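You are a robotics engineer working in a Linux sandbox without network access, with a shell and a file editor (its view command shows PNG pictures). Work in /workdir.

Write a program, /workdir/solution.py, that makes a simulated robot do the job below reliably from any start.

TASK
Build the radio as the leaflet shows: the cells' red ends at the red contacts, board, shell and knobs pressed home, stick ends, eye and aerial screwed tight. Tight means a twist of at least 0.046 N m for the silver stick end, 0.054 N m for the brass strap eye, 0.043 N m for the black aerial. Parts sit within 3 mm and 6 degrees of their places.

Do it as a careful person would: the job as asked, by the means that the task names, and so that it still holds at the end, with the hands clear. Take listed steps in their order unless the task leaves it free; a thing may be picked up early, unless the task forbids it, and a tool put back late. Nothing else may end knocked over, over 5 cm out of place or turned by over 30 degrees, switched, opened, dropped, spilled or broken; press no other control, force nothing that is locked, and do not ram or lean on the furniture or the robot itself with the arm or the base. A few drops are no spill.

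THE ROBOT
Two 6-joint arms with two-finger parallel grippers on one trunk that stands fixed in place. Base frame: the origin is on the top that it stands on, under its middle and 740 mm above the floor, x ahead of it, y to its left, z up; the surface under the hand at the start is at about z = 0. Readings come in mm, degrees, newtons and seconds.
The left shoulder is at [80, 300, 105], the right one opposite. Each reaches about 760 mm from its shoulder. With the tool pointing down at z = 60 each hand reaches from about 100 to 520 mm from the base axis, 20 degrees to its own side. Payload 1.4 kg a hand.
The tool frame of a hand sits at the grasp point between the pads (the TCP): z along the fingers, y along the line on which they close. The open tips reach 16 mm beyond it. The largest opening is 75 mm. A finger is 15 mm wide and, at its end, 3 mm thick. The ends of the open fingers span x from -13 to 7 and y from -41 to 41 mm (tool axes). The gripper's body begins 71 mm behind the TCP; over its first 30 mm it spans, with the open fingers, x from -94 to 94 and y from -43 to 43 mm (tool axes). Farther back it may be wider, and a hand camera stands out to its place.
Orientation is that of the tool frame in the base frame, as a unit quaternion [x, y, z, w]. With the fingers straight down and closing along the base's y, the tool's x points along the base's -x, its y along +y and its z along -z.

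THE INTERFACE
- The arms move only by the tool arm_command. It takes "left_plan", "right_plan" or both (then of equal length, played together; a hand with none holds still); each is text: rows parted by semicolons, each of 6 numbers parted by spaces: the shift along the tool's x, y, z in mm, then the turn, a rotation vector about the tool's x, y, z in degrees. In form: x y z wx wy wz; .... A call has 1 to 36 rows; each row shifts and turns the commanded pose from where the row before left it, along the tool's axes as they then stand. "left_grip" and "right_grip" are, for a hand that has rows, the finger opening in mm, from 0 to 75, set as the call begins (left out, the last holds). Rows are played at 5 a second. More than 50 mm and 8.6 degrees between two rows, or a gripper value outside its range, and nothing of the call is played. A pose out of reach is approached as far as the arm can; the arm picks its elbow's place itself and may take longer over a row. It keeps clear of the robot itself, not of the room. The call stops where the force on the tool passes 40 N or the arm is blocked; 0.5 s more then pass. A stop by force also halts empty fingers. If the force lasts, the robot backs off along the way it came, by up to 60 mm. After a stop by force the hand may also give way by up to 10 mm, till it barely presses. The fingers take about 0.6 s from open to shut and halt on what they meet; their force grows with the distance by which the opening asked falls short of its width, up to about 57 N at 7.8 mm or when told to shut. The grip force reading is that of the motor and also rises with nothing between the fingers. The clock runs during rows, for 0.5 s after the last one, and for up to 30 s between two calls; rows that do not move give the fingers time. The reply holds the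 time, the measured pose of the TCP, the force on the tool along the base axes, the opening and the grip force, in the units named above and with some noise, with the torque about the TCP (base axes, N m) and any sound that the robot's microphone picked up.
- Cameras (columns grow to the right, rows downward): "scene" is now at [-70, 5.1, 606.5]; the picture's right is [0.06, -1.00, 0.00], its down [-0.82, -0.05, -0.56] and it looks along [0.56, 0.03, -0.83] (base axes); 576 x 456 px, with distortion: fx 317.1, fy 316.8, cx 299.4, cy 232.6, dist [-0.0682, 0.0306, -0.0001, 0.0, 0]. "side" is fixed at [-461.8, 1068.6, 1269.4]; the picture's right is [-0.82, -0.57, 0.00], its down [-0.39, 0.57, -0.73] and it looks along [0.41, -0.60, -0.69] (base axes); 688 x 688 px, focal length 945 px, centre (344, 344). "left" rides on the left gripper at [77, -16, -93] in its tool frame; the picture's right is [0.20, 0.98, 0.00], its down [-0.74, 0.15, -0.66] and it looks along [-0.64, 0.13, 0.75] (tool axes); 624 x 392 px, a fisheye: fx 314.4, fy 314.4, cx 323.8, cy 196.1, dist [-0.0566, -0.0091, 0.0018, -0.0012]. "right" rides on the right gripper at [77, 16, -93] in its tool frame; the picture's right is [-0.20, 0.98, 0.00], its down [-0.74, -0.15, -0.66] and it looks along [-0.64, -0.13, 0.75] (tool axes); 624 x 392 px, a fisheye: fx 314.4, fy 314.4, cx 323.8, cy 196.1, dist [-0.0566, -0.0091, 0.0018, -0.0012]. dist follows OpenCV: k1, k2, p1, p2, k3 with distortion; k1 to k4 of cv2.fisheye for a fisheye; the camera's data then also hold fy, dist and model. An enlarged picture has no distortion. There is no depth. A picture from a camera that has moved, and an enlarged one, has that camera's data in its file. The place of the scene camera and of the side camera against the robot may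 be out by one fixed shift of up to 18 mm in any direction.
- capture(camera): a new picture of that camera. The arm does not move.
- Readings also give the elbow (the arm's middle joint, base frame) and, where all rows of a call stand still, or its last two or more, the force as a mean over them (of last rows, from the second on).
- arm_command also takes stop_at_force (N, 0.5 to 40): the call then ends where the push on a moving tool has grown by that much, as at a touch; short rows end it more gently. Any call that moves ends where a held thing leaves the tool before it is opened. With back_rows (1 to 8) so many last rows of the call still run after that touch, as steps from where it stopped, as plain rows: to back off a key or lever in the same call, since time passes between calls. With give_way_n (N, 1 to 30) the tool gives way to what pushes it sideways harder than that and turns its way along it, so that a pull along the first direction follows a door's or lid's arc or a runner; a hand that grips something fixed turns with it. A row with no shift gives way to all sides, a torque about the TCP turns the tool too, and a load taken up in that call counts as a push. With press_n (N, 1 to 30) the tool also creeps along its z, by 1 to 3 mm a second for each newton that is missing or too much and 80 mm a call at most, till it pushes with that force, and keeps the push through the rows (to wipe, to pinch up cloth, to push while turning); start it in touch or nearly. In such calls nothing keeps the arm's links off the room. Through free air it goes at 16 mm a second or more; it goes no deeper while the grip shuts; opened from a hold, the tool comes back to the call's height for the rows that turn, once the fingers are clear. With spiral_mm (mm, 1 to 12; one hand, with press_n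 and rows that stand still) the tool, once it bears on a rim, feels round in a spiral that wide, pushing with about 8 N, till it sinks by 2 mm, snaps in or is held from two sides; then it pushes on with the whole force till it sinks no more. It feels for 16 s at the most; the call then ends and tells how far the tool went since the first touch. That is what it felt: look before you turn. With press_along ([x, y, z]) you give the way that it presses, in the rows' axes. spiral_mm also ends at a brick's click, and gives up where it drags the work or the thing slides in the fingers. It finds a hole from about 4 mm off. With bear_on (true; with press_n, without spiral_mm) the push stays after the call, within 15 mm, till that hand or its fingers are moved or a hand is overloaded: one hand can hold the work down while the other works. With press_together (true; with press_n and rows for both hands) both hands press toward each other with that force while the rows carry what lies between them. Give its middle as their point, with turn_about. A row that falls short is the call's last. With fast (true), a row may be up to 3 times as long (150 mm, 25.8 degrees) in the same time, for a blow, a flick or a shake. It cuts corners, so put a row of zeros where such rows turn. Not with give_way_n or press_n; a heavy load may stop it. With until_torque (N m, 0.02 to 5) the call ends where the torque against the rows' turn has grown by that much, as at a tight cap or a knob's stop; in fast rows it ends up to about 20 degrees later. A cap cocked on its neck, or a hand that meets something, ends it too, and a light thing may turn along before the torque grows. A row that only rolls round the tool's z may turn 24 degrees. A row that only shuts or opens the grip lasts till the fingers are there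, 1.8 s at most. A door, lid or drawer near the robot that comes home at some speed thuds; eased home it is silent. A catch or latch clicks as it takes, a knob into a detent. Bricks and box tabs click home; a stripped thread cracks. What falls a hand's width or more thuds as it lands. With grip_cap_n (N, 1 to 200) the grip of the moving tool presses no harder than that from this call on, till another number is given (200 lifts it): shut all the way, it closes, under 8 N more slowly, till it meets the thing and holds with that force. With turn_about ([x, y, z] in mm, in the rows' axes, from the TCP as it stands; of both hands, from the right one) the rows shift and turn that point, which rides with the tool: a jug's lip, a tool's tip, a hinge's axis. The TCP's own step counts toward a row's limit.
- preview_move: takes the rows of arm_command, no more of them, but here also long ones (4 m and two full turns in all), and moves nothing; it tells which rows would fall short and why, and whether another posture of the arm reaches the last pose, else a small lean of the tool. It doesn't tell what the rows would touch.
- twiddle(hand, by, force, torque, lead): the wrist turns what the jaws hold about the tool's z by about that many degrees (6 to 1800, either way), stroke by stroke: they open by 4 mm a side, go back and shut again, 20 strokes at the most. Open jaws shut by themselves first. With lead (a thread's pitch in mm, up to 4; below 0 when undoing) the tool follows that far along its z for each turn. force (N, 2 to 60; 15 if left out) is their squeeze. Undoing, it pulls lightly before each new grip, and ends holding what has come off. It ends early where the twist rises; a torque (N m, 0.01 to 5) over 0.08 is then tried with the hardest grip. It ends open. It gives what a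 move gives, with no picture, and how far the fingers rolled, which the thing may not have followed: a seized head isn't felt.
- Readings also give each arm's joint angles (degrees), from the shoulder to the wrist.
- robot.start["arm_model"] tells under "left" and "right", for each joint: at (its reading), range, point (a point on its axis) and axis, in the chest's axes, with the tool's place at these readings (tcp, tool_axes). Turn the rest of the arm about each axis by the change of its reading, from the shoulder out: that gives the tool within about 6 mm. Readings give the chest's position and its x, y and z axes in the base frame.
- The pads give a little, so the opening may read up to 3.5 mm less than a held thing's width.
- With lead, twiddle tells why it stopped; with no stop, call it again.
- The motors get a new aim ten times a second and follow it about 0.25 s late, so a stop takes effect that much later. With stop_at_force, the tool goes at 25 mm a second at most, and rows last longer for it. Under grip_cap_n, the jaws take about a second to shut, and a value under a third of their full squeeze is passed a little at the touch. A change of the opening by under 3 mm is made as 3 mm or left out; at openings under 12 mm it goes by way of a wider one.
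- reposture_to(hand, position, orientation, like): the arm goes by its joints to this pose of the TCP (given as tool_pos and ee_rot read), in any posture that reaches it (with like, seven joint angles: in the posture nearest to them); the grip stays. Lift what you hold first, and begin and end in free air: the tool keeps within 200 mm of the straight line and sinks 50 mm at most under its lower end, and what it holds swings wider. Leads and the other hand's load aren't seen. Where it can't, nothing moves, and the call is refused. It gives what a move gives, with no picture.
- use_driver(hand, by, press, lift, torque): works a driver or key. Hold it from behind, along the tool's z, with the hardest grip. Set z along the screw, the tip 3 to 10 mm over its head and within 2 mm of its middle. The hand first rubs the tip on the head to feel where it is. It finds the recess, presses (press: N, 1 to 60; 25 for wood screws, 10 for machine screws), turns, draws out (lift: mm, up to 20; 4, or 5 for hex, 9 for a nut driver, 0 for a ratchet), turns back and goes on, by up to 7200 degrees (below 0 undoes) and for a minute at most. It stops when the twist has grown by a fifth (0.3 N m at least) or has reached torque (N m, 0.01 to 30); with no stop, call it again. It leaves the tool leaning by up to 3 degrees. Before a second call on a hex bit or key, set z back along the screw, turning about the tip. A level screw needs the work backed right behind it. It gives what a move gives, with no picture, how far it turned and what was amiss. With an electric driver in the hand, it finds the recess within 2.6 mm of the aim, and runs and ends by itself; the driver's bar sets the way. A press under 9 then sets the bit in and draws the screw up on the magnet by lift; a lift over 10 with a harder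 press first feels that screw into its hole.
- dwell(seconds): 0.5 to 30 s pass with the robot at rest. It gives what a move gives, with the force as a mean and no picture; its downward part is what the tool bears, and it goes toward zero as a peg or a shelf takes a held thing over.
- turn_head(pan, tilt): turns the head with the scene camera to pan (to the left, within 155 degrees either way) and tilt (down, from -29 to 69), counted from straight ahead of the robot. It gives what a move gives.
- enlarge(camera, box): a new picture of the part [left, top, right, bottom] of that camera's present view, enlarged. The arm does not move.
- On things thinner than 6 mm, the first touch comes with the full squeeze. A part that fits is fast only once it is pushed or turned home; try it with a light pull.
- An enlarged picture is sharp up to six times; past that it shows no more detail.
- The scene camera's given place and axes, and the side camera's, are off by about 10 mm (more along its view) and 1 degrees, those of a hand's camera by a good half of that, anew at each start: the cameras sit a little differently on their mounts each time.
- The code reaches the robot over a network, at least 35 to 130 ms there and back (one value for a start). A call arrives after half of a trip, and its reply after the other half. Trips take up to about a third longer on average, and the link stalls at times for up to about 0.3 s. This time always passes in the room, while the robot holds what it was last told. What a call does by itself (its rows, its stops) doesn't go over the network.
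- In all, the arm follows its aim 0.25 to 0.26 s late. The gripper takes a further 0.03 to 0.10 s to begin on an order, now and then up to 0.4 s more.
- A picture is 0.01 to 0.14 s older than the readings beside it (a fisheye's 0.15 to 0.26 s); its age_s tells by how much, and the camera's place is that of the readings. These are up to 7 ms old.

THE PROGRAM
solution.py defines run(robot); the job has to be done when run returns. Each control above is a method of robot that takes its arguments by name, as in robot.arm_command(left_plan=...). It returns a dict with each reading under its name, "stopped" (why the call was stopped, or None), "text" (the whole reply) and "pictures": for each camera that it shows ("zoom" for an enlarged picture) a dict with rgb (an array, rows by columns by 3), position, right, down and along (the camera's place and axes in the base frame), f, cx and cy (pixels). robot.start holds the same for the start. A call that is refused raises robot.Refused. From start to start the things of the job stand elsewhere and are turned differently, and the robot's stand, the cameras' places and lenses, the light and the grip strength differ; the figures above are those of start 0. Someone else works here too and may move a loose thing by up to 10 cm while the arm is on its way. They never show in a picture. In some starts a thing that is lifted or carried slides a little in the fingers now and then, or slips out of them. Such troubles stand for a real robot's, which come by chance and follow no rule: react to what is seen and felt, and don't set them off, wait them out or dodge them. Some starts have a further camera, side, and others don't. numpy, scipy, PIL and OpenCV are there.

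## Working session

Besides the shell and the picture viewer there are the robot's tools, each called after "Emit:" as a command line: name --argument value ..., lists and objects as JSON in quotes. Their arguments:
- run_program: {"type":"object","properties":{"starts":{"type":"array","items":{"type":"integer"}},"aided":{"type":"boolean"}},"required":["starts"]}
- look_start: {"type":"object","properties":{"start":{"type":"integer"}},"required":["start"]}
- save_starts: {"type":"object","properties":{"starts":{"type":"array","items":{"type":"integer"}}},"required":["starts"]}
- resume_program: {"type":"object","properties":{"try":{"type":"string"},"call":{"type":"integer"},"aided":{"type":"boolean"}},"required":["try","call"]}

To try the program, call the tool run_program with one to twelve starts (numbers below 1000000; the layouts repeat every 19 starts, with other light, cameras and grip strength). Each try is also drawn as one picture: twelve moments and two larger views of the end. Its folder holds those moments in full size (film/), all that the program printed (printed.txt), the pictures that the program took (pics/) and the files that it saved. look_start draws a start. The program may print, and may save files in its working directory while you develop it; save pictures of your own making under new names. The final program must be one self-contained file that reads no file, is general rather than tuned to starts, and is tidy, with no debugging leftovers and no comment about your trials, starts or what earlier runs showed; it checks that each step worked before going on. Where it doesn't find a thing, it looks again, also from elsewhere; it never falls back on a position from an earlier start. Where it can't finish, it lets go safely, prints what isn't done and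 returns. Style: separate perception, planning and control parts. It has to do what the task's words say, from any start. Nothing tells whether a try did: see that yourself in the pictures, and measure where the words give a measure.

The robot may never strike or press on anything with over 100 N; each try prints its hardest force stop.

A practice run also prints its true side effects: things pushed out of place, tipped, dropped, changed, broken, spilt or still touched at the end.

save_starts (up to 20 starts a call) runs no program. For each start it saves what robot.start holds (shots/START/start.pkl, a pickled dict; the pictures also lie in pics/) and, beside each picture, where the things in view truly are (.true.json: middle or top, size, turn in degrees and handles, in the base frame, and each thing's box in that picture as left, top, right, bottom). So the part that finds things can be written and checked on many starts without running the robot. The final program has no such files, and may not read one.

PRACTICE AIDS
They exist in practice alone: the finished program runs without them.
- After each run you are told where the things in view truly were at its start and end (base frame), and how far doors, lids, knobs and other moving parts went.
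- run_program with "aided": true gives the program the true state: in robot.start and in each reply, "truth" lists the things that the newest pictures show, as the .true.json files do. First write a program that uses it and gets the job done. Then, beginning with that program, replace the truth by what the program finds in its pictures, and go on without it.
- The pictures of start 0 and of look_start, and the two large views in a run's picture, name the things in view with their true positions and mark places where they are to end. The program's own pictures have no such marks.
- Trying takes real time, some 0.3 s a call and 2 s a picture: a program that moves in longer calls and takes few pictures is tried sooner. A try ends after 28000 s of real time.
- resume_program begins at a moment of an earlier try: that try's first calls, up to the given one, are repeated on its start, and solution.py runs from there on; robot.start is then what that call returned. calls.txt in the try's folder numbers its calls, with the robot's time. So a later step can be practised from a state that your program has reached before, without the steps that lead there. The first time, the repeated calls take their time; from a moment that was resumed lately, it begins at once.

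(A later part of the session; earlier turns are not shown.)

View /workdir/runs/030_start1009/film.png

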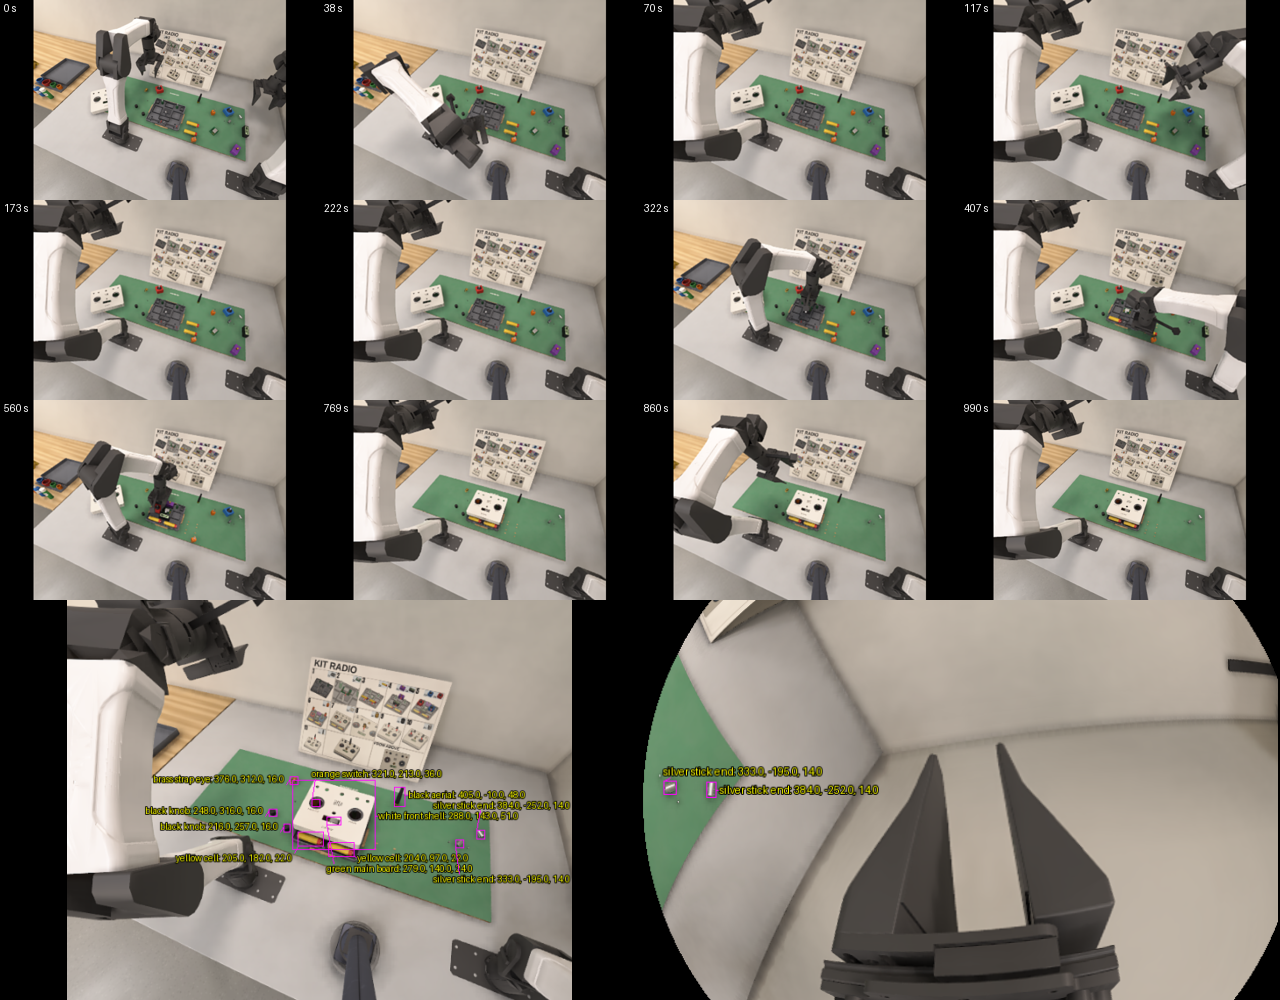

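View /workdir/runs/030_start1011/film.png

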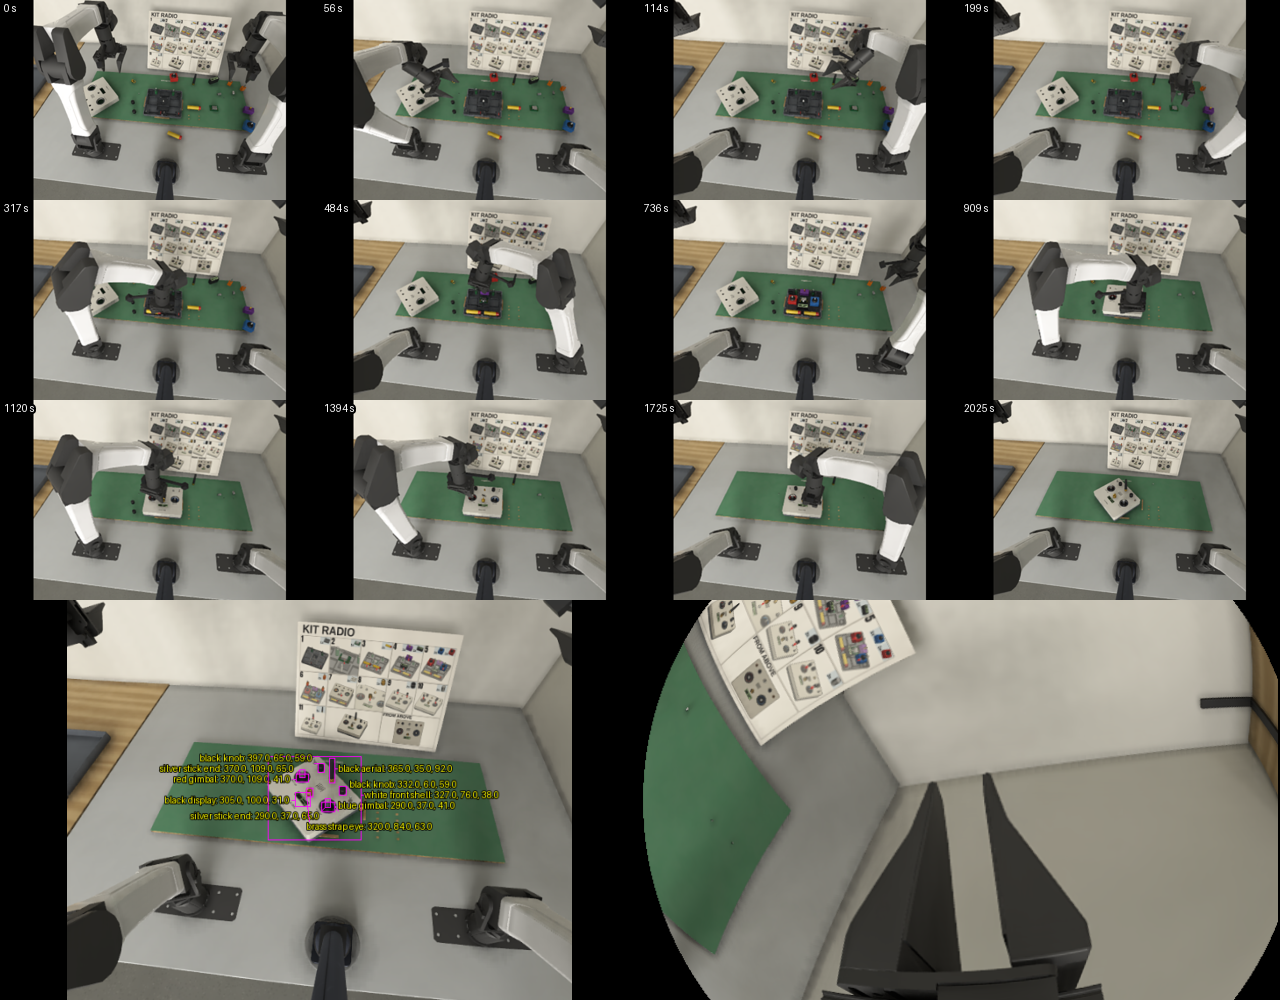

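```bash
cd /workdir; sed -n 1,156p src/n_skills.py; sed -n 45,94p src/k_plan.py; sed -n 404,519p src/k_plan.py
```

```text
# ======================================================================
# Control: skills
# ======================================================================

GRIP_FORCE = 45.0
SCREW_GRIP = 60.0
TIGHT = 2.5       # a thread is tightened to so many times the twist that is asked
POISE = 2.7       # a load is aimed from this height over the mouth of its guides
SHUNNED = 8.0     # the price put on a pose of the tool that has failed
SEEN = 0.33       # the least score at which a part counts as seen
GLIMPSED = 0.18   # under this score, what is between the fingers is not the part as it was expected


@dataclass
class Load:
    """A part in a hand."""
    part: Part
    hand: Hand
    T: np.ndarray  # its pose in the tool's frame
    width: float   # the opening that the fingers read on it
    planned: Grasp
    score: float = 0.0  # of its last sighting

    @property
    def grasp(self):
        """The grasp as it has turned out."""
        T = nearest_twin(self.part.kind.spins, self.T, inverse(self.planned.T))
        return replace(self.planned, T=inverse(T))

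    @property
    def has_shifted(self):
        change = step_between(self.planned.T, self.grasp.T)
        return norm(change[:3]) > 3 or norm(change[3:]) > 5


class Builder:
    def __init__(self, robot):
        self.rig = Rig(robot)
        self.bench = None
        self.load = None
        self.prices = []

    @contextlib.contextmanager
    def shunning(self, arm, tool):
        """Puts a price on a pose of the tool if what is tried with it fails."""
        try:
            yield
        except Setback:
            self.prices.append((arm, tool, SHUNNED))
            raise

    # ---- getting about

    def park(self, hand):
        """Folds the arm back, out of the way of the other and of the scene camera."""
        if hand.parked:
            return
        swing = 0 if hand.arm.side == 'right' else -20
        ready, folded = np.array([swing, -5, 95, 62, 90, 0.0]), np.array([swing, -35, 95, 45, 90, 100.0])
        stretches = [between(hand.joints, ready)]
        if self.bench:
            stretches = self.route(hand, hand.arm.forward(ready), hand.width)
        hand.follow(stretches[:-1] + [np.vstack([stretches[-1], between(ready, folded)])])
        hand.parked = True

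    def park_both(self):
        for hand in self.rig.hands.values():
            self.park(hand)

    def call_out(self, arm):
        """The hand of this arm, with the other one parked."""
        for other in self.rig.hands:
            if other is not arm:
                self.park(self.rig.hands[other])
        return self.rig.hands[arm]

    def route(self, hand, goal, opening):
        load = None
        if self.load:
            shape = self.load.part.kind.shape
            load = apply(self.load.T, np.vstack([shape.edges[::len(shape.edges) // 80 + 1, :3], shape.corners()[::4]]))
        stretches = plan_route(hand.arm, hand.T, goal, self.bench.heights(), opening, load)
        if stretches is None:
            raise Setback('there is no clear way')
        return stretches

    def travel(self, hand, goal, opening=None):
        hand.follow(self.route(hand, goal, hand.width if opening is None else opening), opening)

    # ---- getting to know the bench and the arms

    def overviews(self, radio):
        """Pictures of all the table around the radio, from the scene camera."""
        return [self.rig.scene_picture((x, radio[1, 3] + y, MAT_TOP), 150)
                for x in (150, 310, 470) for y in range(-440, 441, 220)]

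    def find_back_shell(self):
        rig = self.rig
        for head in (None, (15, 55), (-15, 55), (0, 45)):
            if head:
                rig.turn_head(*head)
            eye, along = rig.scene_camera[:3, 3], rig.scene_camera[:3, 2]
            guess = pose(eye + along * (MAT_TOP - eye[2]) / along[2], rot_z(-90))
            fit = find_radio(rig.scene_picture(guess[:3, 3], 380), guess, 240, range(-24, 25, 6), 1.5)
            fit = find_radio(rig.scene_picture(fit.T[:3, 3], 150), fit.T, 15, (-2, 0, 2), 1.5)
            if fit.support > 0.5:
                return fit.T
        raise Setback('the back shell is not in sight')

    def find_bench(self):
        """Finds the back shell, the mat, the leaflet and the mast, and sets the scene camera's pose right by them."""
        rig, seen = self.rig, self.find_back_shell()
        radio = rig.calibration.rough_radio = pose(np.r_[seen[:2, 3], MAT_TOP], rot_z(heading(seen[:, 0])))
        rig.scene_camera = radio @ inverse(seen) @ rig.scene_camera
        pictures = self.overviews(radio)
        fit = fit_shape(pictures, Shape(3.0).add(MAT).add(BACK), radio, belief(radio, 5, 1),
                        [picture.hiders for picture in pictures], (8, 4, 2))
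        rig.scene_camera = radio @ inverse(fit.T) @ rig.scene_camera
        self.bench = Bench(list(rig.hands), radio)
        guess = radio @ LEAFLET_PLACE @ pose(20 * Y)
        fit = find_leaflet(rig.scene_picture(apply(guess, (0, 80, 125)), 420), guess)
        if fit.support > 0.3:
            self.bench.leaflet = LEAFLET_STAND, fit.T
        fit = find_mast(rig.scene_picture(45 * Z, 110))
        if fit.support > 0.4:
            self.bench.mast = fit.T

    def calibrate(self, arm, views=7):
        """Learns the errors of an arm by looking at the back shell from several postures."""
        hand, calibration, heights = self.call_out(arm), self.rig.calibration, self.bench.heights()
        postures = viewing_postures(arm, calibration.mount(arm), calibration.radio[:3, 3], (210, 430), heights)
        slopes = calibration.slopes(arm, postures)
        hand.follow([between(hand.joints, np.array([10, -5, 95, 62, 90, 0.0]))])
        self.sight_fingers(hand)
        good = 0
        for _ in range(min(3 * views, len(postures))):
            worth = calibration.doubt(slopes) - np.abs(postures - hand.joints).max(axis=1) / 150
            k = worth.argmax()
            stretches = plan_route(arm, hand.T, arm.forward(postures[k]), heights, 75)
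            postures, slopes = np.delete(postures, k, 0), np.delete(slopes, k, 0)
            if stretches is None:
                continue
            hand.follow(stretches)
            picture = hand.picture(calibration.radio[:3, 3], 135 if good else 170)
            fit = find_radio(picture, calibration.radio, 45 if good < 3 else 15, (-5, -2.5, 0, 2.5, 5), 3 if good < 3 else 1)
            if fit.support > 0.55:
                calibration.add_view(arm, picture.read, picture.T, fit)
                good += 1
            if good == views:
                change = calibration.radio @ inverse(self.bench.radio)
                self.rig.scene_camera = change @ self.rig.scene_camera
                return self.bench.move_frame(change)
        raise Setback(f'the {arm.side} hand cannot make out the back shell')

def distance_to_line(points, a, b):
    along = np.clip(((points - a) * (b - a)).sum(axis=-1) / ((b - a) ** 2).sum(axis=-1), 0, 1)
    return norm(points - a - along[..., None] * (b - a))


def room_to_itself(arm, q, opening):
    """Roughly the room that the robot, by its own readings, has between the hand and the arms' feet, upper arm and mast."""
    ideal = Arm(arm.side)
    (shoulder, elbow, wrist, palm), _, T = ideal.chain(q - arm.sag(q))
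    tips, housing, camera = ((T @ np.r_[point, 1])[..., :3] for point in [(0, 0, 0), (-42, 0, -63), (80, 18 * arm.sign, -95)])
    own, other, spread = ideal.base, ideal.base * (1, -1, 1), T[:, :3, 1] * np.reshape(opening / 2 + 2, (-1, 1))
    balls = [(tips, 12), (tips + spread, 4), (tips - spread, 4), (housing, 64), (camera, 14), (palm, 40), (wrist, 56)]
    body = [(own, own + 90 * Z, 72), (shoulder, elbow, 40), (other, other + 150 * Z, 53),
            (0 * Z, 28 * Z, 59), (90 * Z, 600 * Z - 80 * X, 22)]
    pairs = [*itertools.product(balls, body), ((camera, 14), (own - (0, 65, 10), own + (0, 65, -10), 83))]
    return np.min([distance_to_line(centre, a, b) - radius - girth for (centre, radius), (a, b, girth) in pairs], axis=0)


def strain(arm, q, opening=20):
    """A cost for postures near the ends of the joints' ranges or near the robot itself; infinite if past them."""
    cost = np.full(len(q), np.inf)
    margin = joint_margin(q)
    fine = margin > LEAST_JOINT_MARGIN
    room = room_to_itself(arm, q[fine], np.broadcast_to(opening, len(q))[fine])
    cost[fine] = ((np.maximum(12 - margin[fine], 0) / 6) ** 2 + (np.maximum(55 - q[fine, 2], 0) / 10) ** 2
                  + np.where(room > 0, (np.maximum(25 - room, 0) / 8) ** 2, np.inf))
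    return cost


def links_touch(arm, q, heights, level=4):
    """For each posture: does the elbow, forearm or wrist come too near to anything?"""
    (_, elbow, wrist, palm), _, _ = arm.chain(q)
    centres = np.stack([elbow, (elbow + wrist) / 2, wrist, palm], axis=1)
    points = centres[:, :, None] + 43 * circle(8) - 35 * Z
    return (points[..., 2] < heights.height(points, level)).any(axis=(1, 2))


# ======================================================================
# Planning: grasps, and the legs by which a part gets to its seat
# ======================================================================

HOVER = 45.0       # the hand looks at a part from so far back
LIFT = 22.0        # a held part is lifted and lowered straight over this height
TAKE_GAP = 5.0     # room between each finger and the part before they close
RELEASE_GAP = 2.5  # the same after they have let go
LEAN = 10.0        # a steeply held part is set down leaning by so much, and settles
LEG_COST = 14.0
LEAST_STROKE = 50  # an arm that can turn a part by less at a time is not given a thread


# ======================================================================
# Planning: paths
# ======================================================================

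def between(a, b, pitch=3.0):
    """Postures from a to b, evenly in the joints."""
    return np.linspace(a, b, int(np.abs(b - a).max() / pitch) + 2)


def straight(A, B, pitch=8.0):
    """Poses of the tool on the straight way from A to B."""
    step = step_between(A, B)
    count = int(max(norm(step[:3]) / pitch, norm(step[3:]) / 4)) + 1
    return np.array([stepped(A, step * k / count) for k in range(count + 1)])


def rising(arm, T, height):
    """Postures that take the tool straight up from T, tilting outward only as far as the arm's reach asks."""
    postures, tilts = [arm.backward(T)], np.arange(0, 70, 1.5)
    pitch_axis = rot_z(arm.sign * postures[0][0]) @ Y
    turns = np.array([turn(-tilt * pitch_axis) for tilt in tilts]) @ T[:3, :3]
    least = min(LEAST_JOINT_MARGIN, joint_margin(postures[0]) - 0.5)
    for z in np.arange(T[2, 3] + 10, height + 10, 10):
        q = arm.backward(poses(np.tile([*T[:2, 3], z], (len(turns), 1)), turns))
        fine = np.flatnonzero((joint_margin(q) >= least) & (q[:, 2] > min(30, postures[0][2])))
        if not len(fine):
            break
        postures.append(q[fine[0]])
        turns = turns[fine[0]:]
    return np.array(postures)


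def plan_route(arm, start, goal, heights, opening, load=None):
    """Stretches of postures from one pose of the tool to another, no higher than is needed; None if there is no way.

    load holds points of a held part, in the tool's frame.
    """
    points, levels = hand_points(arm, round(opening), round(opening))
    if load is not None:
        points, levels = np.vstack([points, load]), np.r_[levels, np.ones(len(load), int)]
    ends = np.array([start, goal])
    at_ends = crowding(heights, ends, points, levels).max()
    level = next((k for k in (4, 3, 2, 1) if not links_touch(arm, arm.backward(ends), heights, k).any()), 0)

    def cost_of(up, across, down):
        everything = np.vstack([up, across, down])
        room = room_to_itself(arm, everything, opening)
        if links_touch(arm, everything, heights, level).any() or room.min() < min(5, room[0] - 1, room[-1] - 1):
            return np.inf
        tools = arm.forward(across)
        away = np.minimum(norm(tools[:, :3, 3] - start[:3, 3]), norm(tools[:, :3, 3] - goal[:3, 3]))
        tools[:, 2, 3] -= np.clip(away / 3 - 2, 0, 8)
        far = crowding(heights, tools[away > 30], points, np.maximum(levels, 2)).max(initial=0)
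        near = crowding(heights, tools[(away > 4) & (away <= 30)], points, levels).max(initial=0)
        return max(far, near - min(at_ends, 7))

    def ways():
        for via, height in itertools.product([None, (0, 95, 65, 90), (15, 70, 45, 90)], (0, 70, 90, 110, 130, 155, 185, 220)):
            yield via, height, 0, float(bool(via))
        draws = np.random.default_rng(0)
        for _ in range(80):
            yield tuple(draws.uniform((-25, 50, 10, 70), (30, 120, 80, 110))), draws.uniform(0, 200), draws.normal(0, 30), 8.0

    best = (np.inf, None)
    for via, height, swerve, price in ways():
        if best[0] <= price:
            break
        up, down = rising(arm, start, height), rising(arm, goal, height)[::-1]
        halfway = (up[-1] + down[0]) / 2
        stops = [up[-1], np.r_[halfway[0] + swerve, via, halfway[5]], down[0]] if via else [up[-1], down[0]]
        across = np.vstack([between(a, b, 1.5) for a, b in zip(stops, stops[1:])])
        cost = cost_of(up, across, down) + price
        if cost < best[0]:
            best = (cost, [stretch for stretch in (up, across, down) if len(stretch) > 1])
    return best[1]


def circling(arm, T, axis, heights, opening):
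    """The postures, two degrees apart, through which the tool can turn clockwise about an upright axis.

    Returns them with the index of the one at pose T.
    """
    spins = np.arange(-240, 241, 2)
    tools = pose(axis) @ poses(np.zeros((len(spins), 3)), turns_about(2, -spins)) @ pose(-axis) @ T
    q, here = arm.backward(tools), len(spins) // 2
    fine = strain(arm, q) < np.inf
    fine[fine] = ~links_touch(arm, q[fine], heights)
    fine[fine] = crowding(heights, tools[fine] + 1.5 * UPWARD, *hand_points(arm, opening, opening)) < np.inf
    fine[here] = True
    blocked = np.r_[-1, np.flatnonzero(~fine), len(spins)]
    first, end = blocked[blocked < here].max() + 1, blocked[blocked > here].min()
    return q[first:end], here - first


def screwing_stroke(arm, kind, T, heights):
    """The postures of the longest clockwise turn that the upright tool can give a part at pose T."""
    hold = kind.holds[0]
    point = T[:3, 3] + (hold.centre[2] - hold.depth / 2 + TIP) * Z
    tools = np.array([pose(point, rot_z(yaw) @ DOWN) for yaw in range(0, 360, 60)])
    tools = tools[strain(arm, arm.backward(tools)) < np.inf]
    strokes = [circling(arm, tool, point, heights, hold.width + 2 * TAKE_GAP)[0] for tool in tools]
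    return max(strokes, key=len, default=np.zeros((0, 6)))


def viewing_postures(arm, mount, point, distances, heights, count=300):
    """Clear postures of many kinds from which the hand's camera sees a point, from within these distances."""
    draws = np.random.default_rng(0).uniform([-40, -40, 45, 0, 45, -112], [120, 50, 140, 82, 135, 112], (60000, 6))
    tools = arm.forward(draws)
    sight = np.linalg.solve(tools, np.r_[point, 1][:, None])[:, :3, 0] - mount[:3, 3]
    seen = ((unit(sight) @ unit([-0.3, -0.1 * arm.sign, 1]) > np.cos(np.radians(14))) & (norm(sight) > distances[0])
            & ((tools[:, :3, :3] @ unit(sight)[..., None])[:, 2, 0] < -0.5) & (norm(sight) < distances[1])
            & (tools[:, 2, 3] > 135))
    q = draws[seen]
    q = q[(strain(arm, q) < 2) & ~links_touch(arm, q, heights)]
    points, levels = hand_points(arm, 75, 75)
    return q[crowding(heights, arm.forward(q) - 105 * UPWARD, points, levels + 3) < np.inf][:count]
```

```bash
cd /workdir; sed -n 157,385p src/n_skills.py; sed -n 497,630p src/n_skills.py
```

```text
    def sight_fingers(self, hand):
        calibration, pictures, openings = self.rig.calibration, [], []
        for opening in (24, 75):
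            hand.grip(opening)
            hand.play([np.zeros(6)])
            picture = hand.picture(apply(hand.T, (-5, 0, -10)), 30 + opening / 2)
            picture.T = calibration.stated_mounts[hand.arm]
            pictures.append(picture)
            openings.append(round(2 * hand.width) / 2)
        for fit in find_fingers(pictures, openings):
            if fit.support > 0.5:
                calibration.add_view(hand.arm, None, pictures[0].T, fit)

    # ---- finding the parts

    def survey(self):
        """Makes sure of the loose parts with the scene camera, and looks for those whose places are unknown."""
        bench, view = self.bench, self.rig.scene_picture
        self.park_both()
        bench.confirm(view)
        if bench.lost():
            self.verify(bench.search(view, self.overviews(bench.radio)))
            self.hunt()
        if bench.lost():
            self.park_both()
            bench.search(view, self.overviews(bench.radio))

    def verify(self, parts):
        """Has a closer look at parts that were seen but faintly, and forgets those that are not there."""
        for part in parts:
            with contextlib.suppress(Setback):
                self.look_at(self.peer_at(apply(part.T, part.kind.middle)), part, VERIFIED)
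            part.last_T = None

    def peer_at(self, point):
        """Brings the nearer hand to where its camera sees a point. Returns that hand."""
        for arm in sorted(self.rig.hands, key=lambda arm: norm(arm.base - point)):
            postures = viewing_postures(arm, self.rig.calibration.mount(arm), point, (190, 380), self.bench.heights())
            if len(postures):
                hand = self.call_out(arm)
                self.travel(hand, arm.forward(postures[norm(postures - hand.joints).argmin()]), 75)
                return hand
        raise Setback('no hand can look there')

    def hunt(self):
        """Looks all over the table with the hands' cameras until no part is missing."""
        bench = self.bench
        spots = [(x, bench.radio[1, 3] + y, MAT_TOP) for y in (0, 200, 400, -200, -400) for x in (160, 400)]
        for spot in [*bench.last_seen, *np.array(spots)]:
            if not bench.lost():
                return
            with contextlib.suppress(Setback):
                hand = self.peer_at(spot)
                self.verify(bench.search(hand.picture, [hand.picture(spot, 170)]))
        bench.misses.clear()

    def choose(self, kind, seat):
        """The loose part of this kind that is easiest to get to the seat."""
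        if not self.bench.loose(kind):
            self.survey()
        parts = self.bench.loose(kind)
        if not parts:
            raise Setback(f'no {kind.name} is in sight')
        if len(parts) == 1:
            return parts[0]
        legs = [plan_leg(part, self.bench.seat_pose(kind, seat), self.bench, self.prices) for part in parts]
        return parts[np.argmin([leg.cost if leg else np.inf for leg in legs])]

    # ---- taking a part

    def look_at(self, hand, part, least=SEEN):
        """Measures how a part lies. Under the least score it looks again, and wider."""
        kind, centre, reach = part.kind, apply(part.T, part.kind.middle), 12
        picture = hand.picture(centre, kind.radius + reach + 8)
        hiders = self.bench.hiders(picture, centre, kind.radius, part)
        sighting = fit_resting(picture, kind, part.T, self.bench.ground(kind), hiders)
        if sighting.score < 0.65 or not part.sure:
            sighting.score += 0.04 * part.sure
            sighting = best_of([sighting, self.bench.sight(picture, part, centre, reach)])
        if sighting.score < least:
            self.rig.call('dwell', seconds=1)
            sighting = self.bench.sight(hand.picture(centre, kind.radius + 45), part, centre, 35)
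            if sighting.score < max(FOUND, least) or not self.bench.has_room(kind, sighting.T, part):
                self.bench.miss(part)
                raise Setback(f'the {kind.name} is not where it was')
        part.T, part.sure = sighting.T, True

    def line_up(self, part, seat, aside=False):
        """Brings a hand over the part, looking and planning until both agree. Returns the leg to make."""
        staying = []
        for looks in range(8):
            leg = plan_leg(part, self.bench.seat_pose(part.kind, seat), self.bench, self.prices + staying, aside)
            if leg is None:
                self.make_way(part, aside)
                continue
            hand, hover = self.call_out(leg.arm), drawn_back(leg.take, HOVER)
            miss = step_between(hand.T, hover)
            if staying and norm(miss[:3]) < 7 and norm(miss[3:]) < 9:
                return leg
            with self.shunning(leg.arm, leg.take):
                self.travel(hand, hover, min(75, leg.grasp.width + 24))
            planned = part.T
            self.look_at(hand, part)
            take = nearest_twin(part.kind.spins, part.T, planned) @ inverse(planned) @ leg.take
            change = step_between(leg.take, take)
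            if looks > 1 and norm(change[:3]) < 2 and norm(change[3:]) < 3:
                return replace(leg, take=take)
            staying = [(leg.arm, leg.take, -3.0 - 2 * looks)]
        raise Setback(f'the hand does not come to rest over the {part.kind.name}')

    def make_way(self, part, is_obstacle):
        """Has a closer look at a part that no hand can get at, or else moves a neighbour away from it."""
        centre = apply(part.T, part.kind.middle)
        if not part.sure:
            return self.look_at(self.peer_at(centre), part)
        obstacle = None if is_obstacle else obstacle_to(part, self.bench, self.prices)
        if obstacle is None:
            part.sure = False
            raise Setback(f'no hand can get the {part.kind.name} to its seat')
        self.bench.reserved.append(centre)
        leg = self.line_up(obstacle, 0, aside=True)
        self.take(obstacle, leg)
        self.set_down(0, leg.put)

    def close_on(self, part, hand, grasp, goal):
        """Shuts the fingers on a part that lies between them, and makes sure that it is the part."""
        hand.creep_to(goal)
        hand.grip(0, grip_cap_n=GRIP_FORCE)
        if grasp.width - 4.5 < hand.width < grasp.width + 0.5:
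            centred = stepped(goal, step_between(goal, hand.T) * (1, 0, 1, 0, 1, 0))
            self.load = Load(part, hand, inverse(centred) @ part.T, hand.width, grasp)
            self.look_at_load(tolerances=(5, 5, 0.4))
        if not self.load or self.load.score < GLIMPSED:
            self.load, part.sure = None, False
            hand.grip(grasp.width + 2 * grasp.gap)
            raise Setback(f'the fingers did not close on the {part.kind.name}')
        part.T = None

    def take(self, part, leg):
        hand, grasp, goal = self.rig.hands[leg.arm], leg.grasp, leg.take
        with self.shunning(leg.arm, goal):
            hand.go_straight(drawn_back(goal, 30), grasp.width + 2 * grasp.gap)
            if grasp.gap < TAKE_GAP:
                hand.ease_to(drawn_back(goal, 15))
                hand.creep_to(drawn_back(goal, 15))
            if hand.ease_to(drawn_back(goal, 1)) or norm((hand.T - goal)[:3, 3]) > 9:
                raise Setback(f'something is in the way of the {part.kind.name}')
            self.close_on(part, hand, grasp, goal)
            for _ in range(2 * leg.last):
                if abs(step_between(grasp.T, self.load.grasp.T)[0]) > max(2.2, 0.12 * grasp.width):
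                    self.let_go(grasp.gap)
                    self.close_on(part, hand, grasp, nearest_twin(part.kind.spins, part.T, hand.T @ inverse(grasp.T)) @ grasp.T)
            hand.go_straight(shifted(hand.T, LIFT * Z))

    def feel_load(self):
        """Forgets the load if the fingers have shut past it."""
        load = self.load
        if load and load.hand.width < load.width - 3:
            self.load, self.bench.last_seen = None, [np.r_[load.hand.T[:2, 3], MAT_TOP]]
            raise Setback(f'the {load.part.kind.name} has slipped out')

    def look_at_load(self, radius=0.0, tolerances=(0.4, 0.4, 2)):
        """Measures how the part lies in the fingers. Returns the picture."""
        self.feel_load()
        load, kind = self.load, self.load.part.kind
        picture = load.hand.picture(apply(load.hand.T @ load.T, kind.middle), max(kind.radius + 8, radius))
        sighting = fit_held(picture, kind, picture.tool @ load.T, tolerances)
        load.score = sighting.score
        if sighting.score > SEEN:
            load.T = inverse(picture.tool) @ sighting.T
        return picture

    def let_go(self, gap=RELEASE_GAP):
        load, self.load = self.load, None
        load.part.T = load.hand.T @ load.T
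        load.hand.grip(load.planned.width + 2 * gap)

    def back_off(self, hand):
        """Draws the open hand back from a part as far as the arm reaches, or else lifts it."""
        postures = hand.line_to(drawn_back(hand.T, HOVER))[0]
        try:
            hand.follow([postures[:max(1, np.argmin(np.r_[joint_margin(postures) > 1, False]))]], pace=15)
        except Setback:
            hand.rise(LIFT)

    # ---- putting it down

    def set_down(self, seat, put=None):
        """Sets the load on the table, with the tool at this pose if the load is still held as planned."""
        load = self.load
        hand, part = load.hand, load.part
        for _ in range(3):
            if put is None or load.has_shifted:
                load.planned = load.grasp
                put = plan_put(part.kind, hand.T @ load.T, hand.arm, load.grasp, self.bench.seat_pose(part.kind, seat),
                               self.bench, self.prices)
            with self.shunning(hand.arm, put):
                self.travel(hand, shifted(put, LIFT * Z))
            self.look_at_load()
            if not load.has_shifted:
                break
        points = underside(part.kind.shape, put @ load.T)
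        drop = (points[:, 2] - self.bench.heights().floor(points)).min()
        hand.go_straight(shifted(put, (8 - drop) * Z))
        hand.ease_to(shifted(put, -drop * Z))
        self.let_go()
        part.T = come_to_rest(part.kind, part.T, self.bench.ground(part.kind))
        self.back_off(hand)

    # ---- getting it into its guides

    def sight_radio(self, picture, point, without=None):
        """The radio's pose as this picture shows it around a point."""
        bench, hiders = self.bench, list(picture.hiders)
        if self.load:
            hiders.append((self.load.part.kind.shape, picture.tool @ self.load.T, -0.3))
        if without:
            hiders.append((without.kind.shape, without.T, -0.3))
        shape = Shape(1.5).add(BACK)
        for part in bench.placed(without):
            if part.seat is not None:
                shape.add(part.kind.shape, inverse(bench.radio) @ part.T)
        anchor = pose(apply(inverse(bench.radio), point))
        shape, T = Shape(1.2).add(shape, inverse(anchor)), bench.radio @ anchor
        fit = fit_shape([picture], shape, T, belief(T, (1.5, 1.5, 0.7), 0.25, 0.8), [hiders], (3, 1.5, 0.8))
        if fit.support < 0.55:
            moved = fit_shape([picture], shape, T, belief(T, 4, 1.5, 2), [hiders], (7, 4, 2, 1, 0.8))
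            if moved.support > max(0.55, fit.support + 0.1) and moved.length > 300:
                fit = moved
                hand.rub(8, radius)
                part.fast = self.press_home(hand)
        self.back_off(hand)
        if not part.fast:
            self.check(part, hand, tolerance=1.2)

    def start_thread(self):
        """Gives the load its first turn on the thread, under a light push."""
        hand, part = self.load.hand, self.load.part
        axis = (hand.T @ self.load.T)[:3, 3]
        postures, here = circling(hand.arm, hand.T, axis, self.bench.heights(), self.load.planned.width)
        if len(postures) - here < 50 and here > 4:
            hand.twist(postures[here::-1], 2 * TIGHT * part.kind.torque)
            here = 0
        part.turned, _ = hand.twist(postures[here:], TIGHT * part.kind.torque, **hand.pushing(4))
        hand.ease_off()

    def stroke_for(self, arm, part, axis):
        """The postures through which an arm can turn a part that is on its thread at this axis."""
        T = pose(np.r_[axis[:2], part.T[2, 3]])
        return screwing_stroke(arm, part.kind, T, self.bench.heights(part))

    def tighten(self, hand, part, stroke):
        """Screws a part on, stroke by stroke, until its twist has twice in a row risen over what is asked."""
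        kind, width, stops = part.kind, part.kind.holds[0].width, 0
        if len(stroke) < 10:
            raise Setback(f'there is no room to turn the {kind.name}')
        while stops < (2 if part.turned > 0.85 * THREAD_TURN else 4):
            here = np.abs(stroke[:, 5] - hand.joints[5]).argmin()
            hand.play(hand.rows([stroke[here::-1]], 42), width + 2 * TAKE_GAP)
            hand.grip(0, grip_cap_n=SCREW_GRIP)
            found = width - 4.5 < hand.width < width + 1.5
            turned, tight = hand.twist(stroke, TIGHT * kind.torque) if found else (0, False)
            hand.grip(width + 2 * TAKE_GAP)
            part.turned += max(turned, 5)
            stops = stops + 1 if tight and turned < 25 else int(tight)
            if not found or part.turned > 2.5 * THREAD_TURN:
                part.loosen()
                raise Setback(f'the {kind.name} is not on its thread')
        part.fast = True
        self.back_off(hand)

    def fasten(self, seat):
        """Lets go of the inserted load, and makes it fast as far as the hand that brought it can."""
        hand, part, kind = self.load.hand, self.load.part, self.load.part.kind
        if kind.fastening == 'screw':
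            self.start_thread()
        elif kind.fastening == 'press' and not kind.spare:
            self.press_home(hand)
        self.let_go()
        axis = part.T[:3, 3]
        part.T, part.seat = self.bench.seat_pose(kind, seat), seat
        if kind.fastening == 'screw':
            return self.tighten(hand, part, self.stroke_for(hand.arm, part, axis))
        part.fast = self.rig.snapped and kind.fastening == 'press'
        self.back_off(hand)
        if kind.fastening == 'set':
            self.check(part, hand)

    def finish(self, part):
        """Makes a part fast that already stands on its seat."""
        if part.kind.fastening == 'press':
            return self.push_down(part)
        if part.kind.fastening == 'set':
            return self.check(part)
        arm = max(self.rig.hands, key=lambda arm: len(self.stroke_for(arm, part, part.T[:3, 3])))
        hand, stroke = self.call_out(arm), self.stroke_for(arm, part, part.T[:3, 3])
        if len(stroke):
            start = arm.forward(stroke[len(stroke) // 2])
            self.travel(hand, drawn_back(start, LIFT), part.kind.holds[0].width + 2 * TAKE_GAP)
            hand.ease_to(start)
        self.tighten(hand, part, stroke)

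    # ---- checking and mending

    def sight_seated(self, view, part):
        """The step by which a part is off its seat in a picture that view takes, and the support for it."""
        kind, centre = part.kind, apply(part.T, part.kind.middle)
        picture = view(centre, max(kind.radius + 8, 50))
        hiders = self.bench.hiders(picture, centre, kind.radius, without=part)
        T = self.sight_radio(picture, part.T[:3, 3], part) @ inverse(self.bench.radio) @ part.T
        fit = fit_shape([picture], kind.shape, T, belief(T, (0.3, 0.3, 4), 1.5, 1), [hiders], (5, 2.5, 1))
        return np.r_[(fit.T - T)[:3, 3], angle_between(fit.T[:3, 2], T[:3, 2])], fit.support

    def check(self, part, hand=None, tolerance=2.6):
        """Looks whether a part sits on its seat, from up to three sides; if not, it counts as loose again."""
        def views():
            if hand:
                yield hand.picture
            self.park_both()
            yield self.rig.scene_picture
            yield self.peer_at(part.T[:3, 3]).picture

        for view in views():
            off, support = self.sight_seated(view, part)
            if support > 0.5 and abs(off[2]) < tolerance and off[3] < 4:
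                part.fast = True
                return
        part.loosen()
        raise Setback(f'the {part.kind.name} is not on its seat')

    def recover(self, seat):
        """Gets the hands empty and clear after a setback, and looks the table over."""
        if self.load:
            hand = self.load.hand
            hand.grip(0, grip_cap_n=GRIP_FORCE)
            self.feel_load()
            if hand.T[2, 3] < 90:
                with contextlib.suppress(Setback):
                    hand.rise(LIFT)
            self.look_at_load()
            self.set_down(seat)
        for hand in self.rig.hands.values():
            if not hand.parked and hand.T[2, 3] < 90:
                if hand.reading('gripper_force') > 10:
                    hand.grip(hand.width + 2 * RELEASE_GAP)
                with contextlib.suppress(Setback):
                    self.back_off(hand)
        self.survey()

    def stand_clear(self):
        """Lowers a load until it rests, lets go of it, and folds the arms back."""
        if self.load:
            hand = self.load.hand
            hand.feel_to(shifted(hand.T, (MAT_TOP - hand.T[2, 3]) * Z), 6)
            self.let_go()
            self.back_off(hand)
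        self.park_both()
```

```bash
cd /workdir; cat src/m_rig.py; cat runs/030_start1002/pics/$(ls runs/030_start1002/pics | grep json | tail -1) | cut -c1-600; ls runs/030_start1002/pics | tail -3
```

```text
# ======================================================================
# Control: moves and pictures
# ======================================================================

FINE_JOINTS = [0, 1, 3, 5]  # turn, shoulder, wrist pitch and roll move the tool across, down, outward and round
STICTION = 0.35             # a joint cannot be made to move the tool by less than this
SLACK = 0.15                # the turning joint lags behind its reading by up to so many degrees, either way


def plan_text(rows):
    return '; '.join(' '.join(f'{value:.3f}' for value in row) for row in rows)


def rows_along(start, path, postures, pace, easing):
    """Rows from the start through a dense path of poses, which the arm has in these postures.

    Each is at most pace mm long, ever shorter if easing, and bends no joint faster than it follows.
    """
    rows, last, posture = [], start, postures[0]
    for k, T in enumerate(path):
        ahead = min(k + 1, len(path) - 1)
        step, bend = step_between(last, path[ahead]), np.abs(postures[ahead] - posture)[1:4].max()
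        longest = min(pace, 1 + 0.4 * norm(path[-1][:3, 3] - last[:3, 3])) if easing else pace
        if ahead == k or norm(step[:3]) > longest or norm(step[3:]) > 8.3 or bend > 6.5:
            for U in straight(last, T, 45)[1:] if norm(step_between(last, T)[3:]) > 8.5 else [T]:
                rows.append(step_between(last, U))
                last, posture = U, postures[k]
    return rows


def zoom_box(lens, camera, point, radius):
    """The part of a camera's plain picture that holds a ball around a point."""
    centre = apply(inverse(camera), point)
    pixel, half = lens.pixels(centre)[0], radius * lens.focal[0] / norm(centre)
    pixel = np.clip(pixel, half / 2, lens.size - half / 2)
    return [int(v) for v in np.r_[np.maximum(pixel - half, 0), np.minimum(pixel + half, lens.size)]]


class Rig:
    """The robot, with its latest readings and what is known of its errors."""

    def __init__(self, robot):
        self.robot, self.readings = robot, robot.start
        self.heard = ''  # the sounds since this was last cleared
        pictures = robot.start['pictures']
        self.hands = {arm: Hand(self, arm, Lens(pictures[arm.side])) for arm in (Arm('left'), Arm('right'))}
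        self.calibration = Calibration({arm: inverse(hand.read_pose) @ camera_pose(pictures[arm.side])
                                        for arm, hand in self.hands.items()})
        self.scene_lens, self.scene_camera = Lens(pictures['scene']), camera_pose(pictures['scene'])

    def call(self, control, **arguments):
        try:
            reply = getattr(self.robot, control)(**arguments)
        except self.robot.Refused as refusal:
            raise Setback(f'{control} was refused: {refusal}') from refusal
        if 'left_tool_pos' in reply:
            self.readings = reply
            for hand in self.hands.values():
                hand.follow_slack()
        self.heard += ' '.join(line for line in reply['text'].splitlines() if 'heard' in line)
        return reply

    @property
    def snapped(self):
        return 'snap' in self.heard or 'click' in self.heard

    def scene_picture(self, point, radius):
        box = zoom_box(self.scene_lens, self.scene_camera, point, radius)
        arms = [(arm.shape(hand.joints), np.eye(4), 0.0) for arm, hand in self.hands.items()]
        return Picture(self.call('enlarge', camera='scene', box=box)['pictures']['zoom'], self.scene_camera, arms)

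    def turn_head(self, pan, tilt):
        self.call('turn_head', pan=pan, tilt=tilt)
        self.scene_camera = camera_pose(self.call('capture', camera='scene')['pictures']['scene'])


class Hand:
    """One arm with its gripper and camera. All poses given to it are true ones, not readings."""

    def __init__(self, rig, arm, lens):
        self.rig, self.arm, self.lens = rig, arm, lens
        self.ideal = Arm(arm.side)  # the arm as the robot's readings have it
        self.parked = False
        self.slack, self.last_turn = 0.0, self.ideal.backward(self.read_pose)[0]

    def reading(self, name):
        return self.rig.readings[f'{self.arm.side}_{name}']

    @property
    def read_pose(self):
        return pose(self.reading('tool_pos'), Rotation.from_quat(self.reading('ee_rot')).as_matrix())

    def follow_slack(self):
        turn_now = self.ideal.backward(self.read_pose)[0]
        self.slack, self.last_turn = np.clip(self.slack + turn_now - self.last_turn, -SLACK, SLACK), turn_now

    def read_joints(self, read_pose):
        return self.ideal.backward(read_pose) - self.slack * np.eye(6)[0]

    @property
    def joints(self):
        read = self.read_joints(self.read_pose)
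        return read + self.arm.sag(read)

    @property
    def T(self):
        return self.arm.forward(self.joints)

    @property
    def width(self):
        return self.reading('width')

    def picture(self, point, radius):
        """An enlarged picture of a ball around a point; it also notes the joint readings and the tool's pose."""
        calibration = self.rig.calibration
        box = zoom_box(self.lens, self.T @ calibration.mount(self.arm), point, radius)
        data = self.rig.call('enlarge', camera=self.arm.side, box=box)['pictures']['zoom']
        read = self.read_joints(camera_pose(data) @ inverse(calibration.stated_mounts[self.arm]))
        tool = self.arm.forward(read + self.arm.sag(read))
        picture = Picture(data, tool @ calibration.mount(self.arm), [(finger_shape(round(2 * self.width) / 2), tool, -0.4)])
        picture.read, picture.tool = read, tool
        return picture

    def commands(self, postures):
        """The poses to ask for, so that the arm comes to these postures."""
        return self.ideal.forward(postures - self.arm.sag(postures) + self.slack * np.eye(6)[0])

    def rows(self, stretches, pace, easing=False):
        """Rows along stretches of postures, with a halt after each."""
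        rows, last = [], self.read_pose
        for postures in stretches:
            if not np.isfinite(postures).all():
                raise Setback('a pose is out of reach')
            path = self.commands(postures)
            rows += rows_along(last, path, postures, pace, easing) + [np.zeros(6)]
            last = path[-1]
        return rows

    def play(self, rows, opening=None, **options):
        self.parked = False
        if opening is not None:
            options[f'{self.arm.side}_grip'] = float(np.clip(opening, 0, 75))
        for first in range(0, len(rows), 36):
            reply = self.rig.call('arm_command', **{f'{self.arm.side}_plan': plan_text(rows[first:first + 36])}, **options)
            if reply['stopped'] or 'out of reach' in reply['text']:
                break
        return reply

    def follow(self, stretches, opening=None, pace=42.0):
        """A move through free air."""
        reply = self.play(self.rows(stretches, pace) + [np.zeros(6)], opening)
        miss = step_between(self.T, self.arm.forward(stretches[-1][-1]))
        if reply['stopped'] or norm(miss[:3]) > 15 or norm(miss[3:]) > 6:
            raise Setback(f'the {self.arm.side} arm stopped short: {reply["stopped"] or "out of reach"}')

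    def line_to(self, T):
        return [self.arm.backward(straight(self.T, T, 0.5))]

    def go_straight(self, T, opening=None, pace=15.0):
        self.follow(self.line_to(T), opening, pace)

    def rise(self, height):
        self.follow([rising(self.arm, self.T, self.T[2, 3] + height)], pace=15)

    def ease_to(self, T, opening=None):
        """Goes straight to T, slowly over the last millimetres. True if it met something."""
        return bool(self.play(self.rows(self.line_to(T), 5, easing=True), opening, stop_at_force=15)['stopped'])

    def fine_moves(self, point, shift, spin=0.0):
        """Splits a small shift of a point of the tool, and a spin about the upright, among the fine joints.

        Returns each joint's share in mm, or in degrees for the roll, and the posture's change for a unit of each.
        """
        levers = self.arm.levers(self.joints, point)[FINE_JOINTS][:, [0, 1, 2, 5]]
        sizes = np.r_[norm(levers[:3, :3]), 1]
        shares = np.linalg.lstsq((levers / sizes[:, None]).T, np.r_[shift, spin], rcond=0.1)[0]
        return shares, np.eye(6)[FINE_JOINTS] / sizes[:, None]

    def creep(self, point, shares):
        """Makes these fine moves, urging each joint on until its friction has let it follow."""
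        start, way, urged = self.T, np.sign(shares) * (np.abs(shares) > STICTION), np.zeros(4)
        for _ in range(12):
            moved = self.T @ inverse(start)
            done, units = self.fine_moves(point, apply(moved, point) - point, heading(moved[:, 0]))
            left = (shares - done) * way
            way *= (left > STICTION) & (urged - done * way < 9)
            if not way.any():
                return
            steps = np.abs(way) * np.clip(left, 0.5, 3)
            change = (way * steps) @ units
            change[0] += abs(way[0]) * (way[0] * SLACK - self.slack) / 2
            urged += steps
            if self.play([step_between(*self.commands(self.joints + [0 * change, change])), np.zeros(6)])['stopped']:
                return

    def creep_to(self, T):
        point = self.T[:3, 3]
        self.creep(point, self.fine_moves(point, T[:3, 3] - point)[0] * (1, 1, 1, 0))

    def feel_along(self, postures, force):
        """Goes slowly through these postures until the tool is pushed back with this force. True if it met something."""
        path = [self.read_pose, *self.commands(postures)]
        if not np.isfinite(path).all():
            raise Setback('a pose is out of reach')
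        rows = [step_between(A, B) for A, B in itertools.pairwise(path)]
        return bool(self.play(rows + [np.zeros(6)], stop_at_force=force)['stopped'])

    def feel_to(self, T, force):
        return self.feel_along(self.arm.backward(straight(self.T, T, 2.0)[1:]), force)

    def pushing(self, force):
        """The options of a move that pushes straight down with this force."""
        return {'press_n': force, 'press_along': [float(v) for v in -self.T[2, :3]]}

    def press(self, force, seconds, **options):
        """Pushes straight down, from a touch or nearly."""
        return self.play([np.zeros(6)] * round(5 * seconds), **self.pushing(force), **options)

    def rub(self, force, radius):
        """Pushes straight down while the upright tool goes round a small circle."""
        points = radius * np.vstack([0 * X, X / 2, circle(12), X, X / 2, 0 * X])
        self.play([np.r_[step, 0, 0, 0] for step in np.diff(points, axis=0)], **self.pushing(force))

    def twist(self, postures, torque, **options):
        """Turns through these postures until it takes this torque. Returns the angle, and whether the torque came."""
        before = self.T
        rows = [step_between(A, B) for A, B in itertools.pairwise(self.commands(postures[::4]))]
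        stopped = self.play(rows, until_torque=torque, **options)['stopped']
        return (heading(before[:, 1]) - heading(self.T[:, 1]) + 60) % 360 - 60, 'torque' in (stopped or '')

    def ease_off(self):
        """Takes back a push, so that the hand stays where it is when the fingers open."""
        self.press(1.5, 1.2)

    def grip(self, opening, **options):
        return self.play([np.zeros(6)], opening, **options)
{"position": [228.3, 109.2, 275.4], "right": [-0.1409, -0.9845, -0.1052], "down": [-0.9866, 0.1306, 0.0984], "along": [-0.0831, 0.1176, -0.9895], "f": 492.6, "cx": 262.2, "cy": 507.6, "age_s": 0.209}
082_zoom.png
085_zoom.json
085_zoom.png
```

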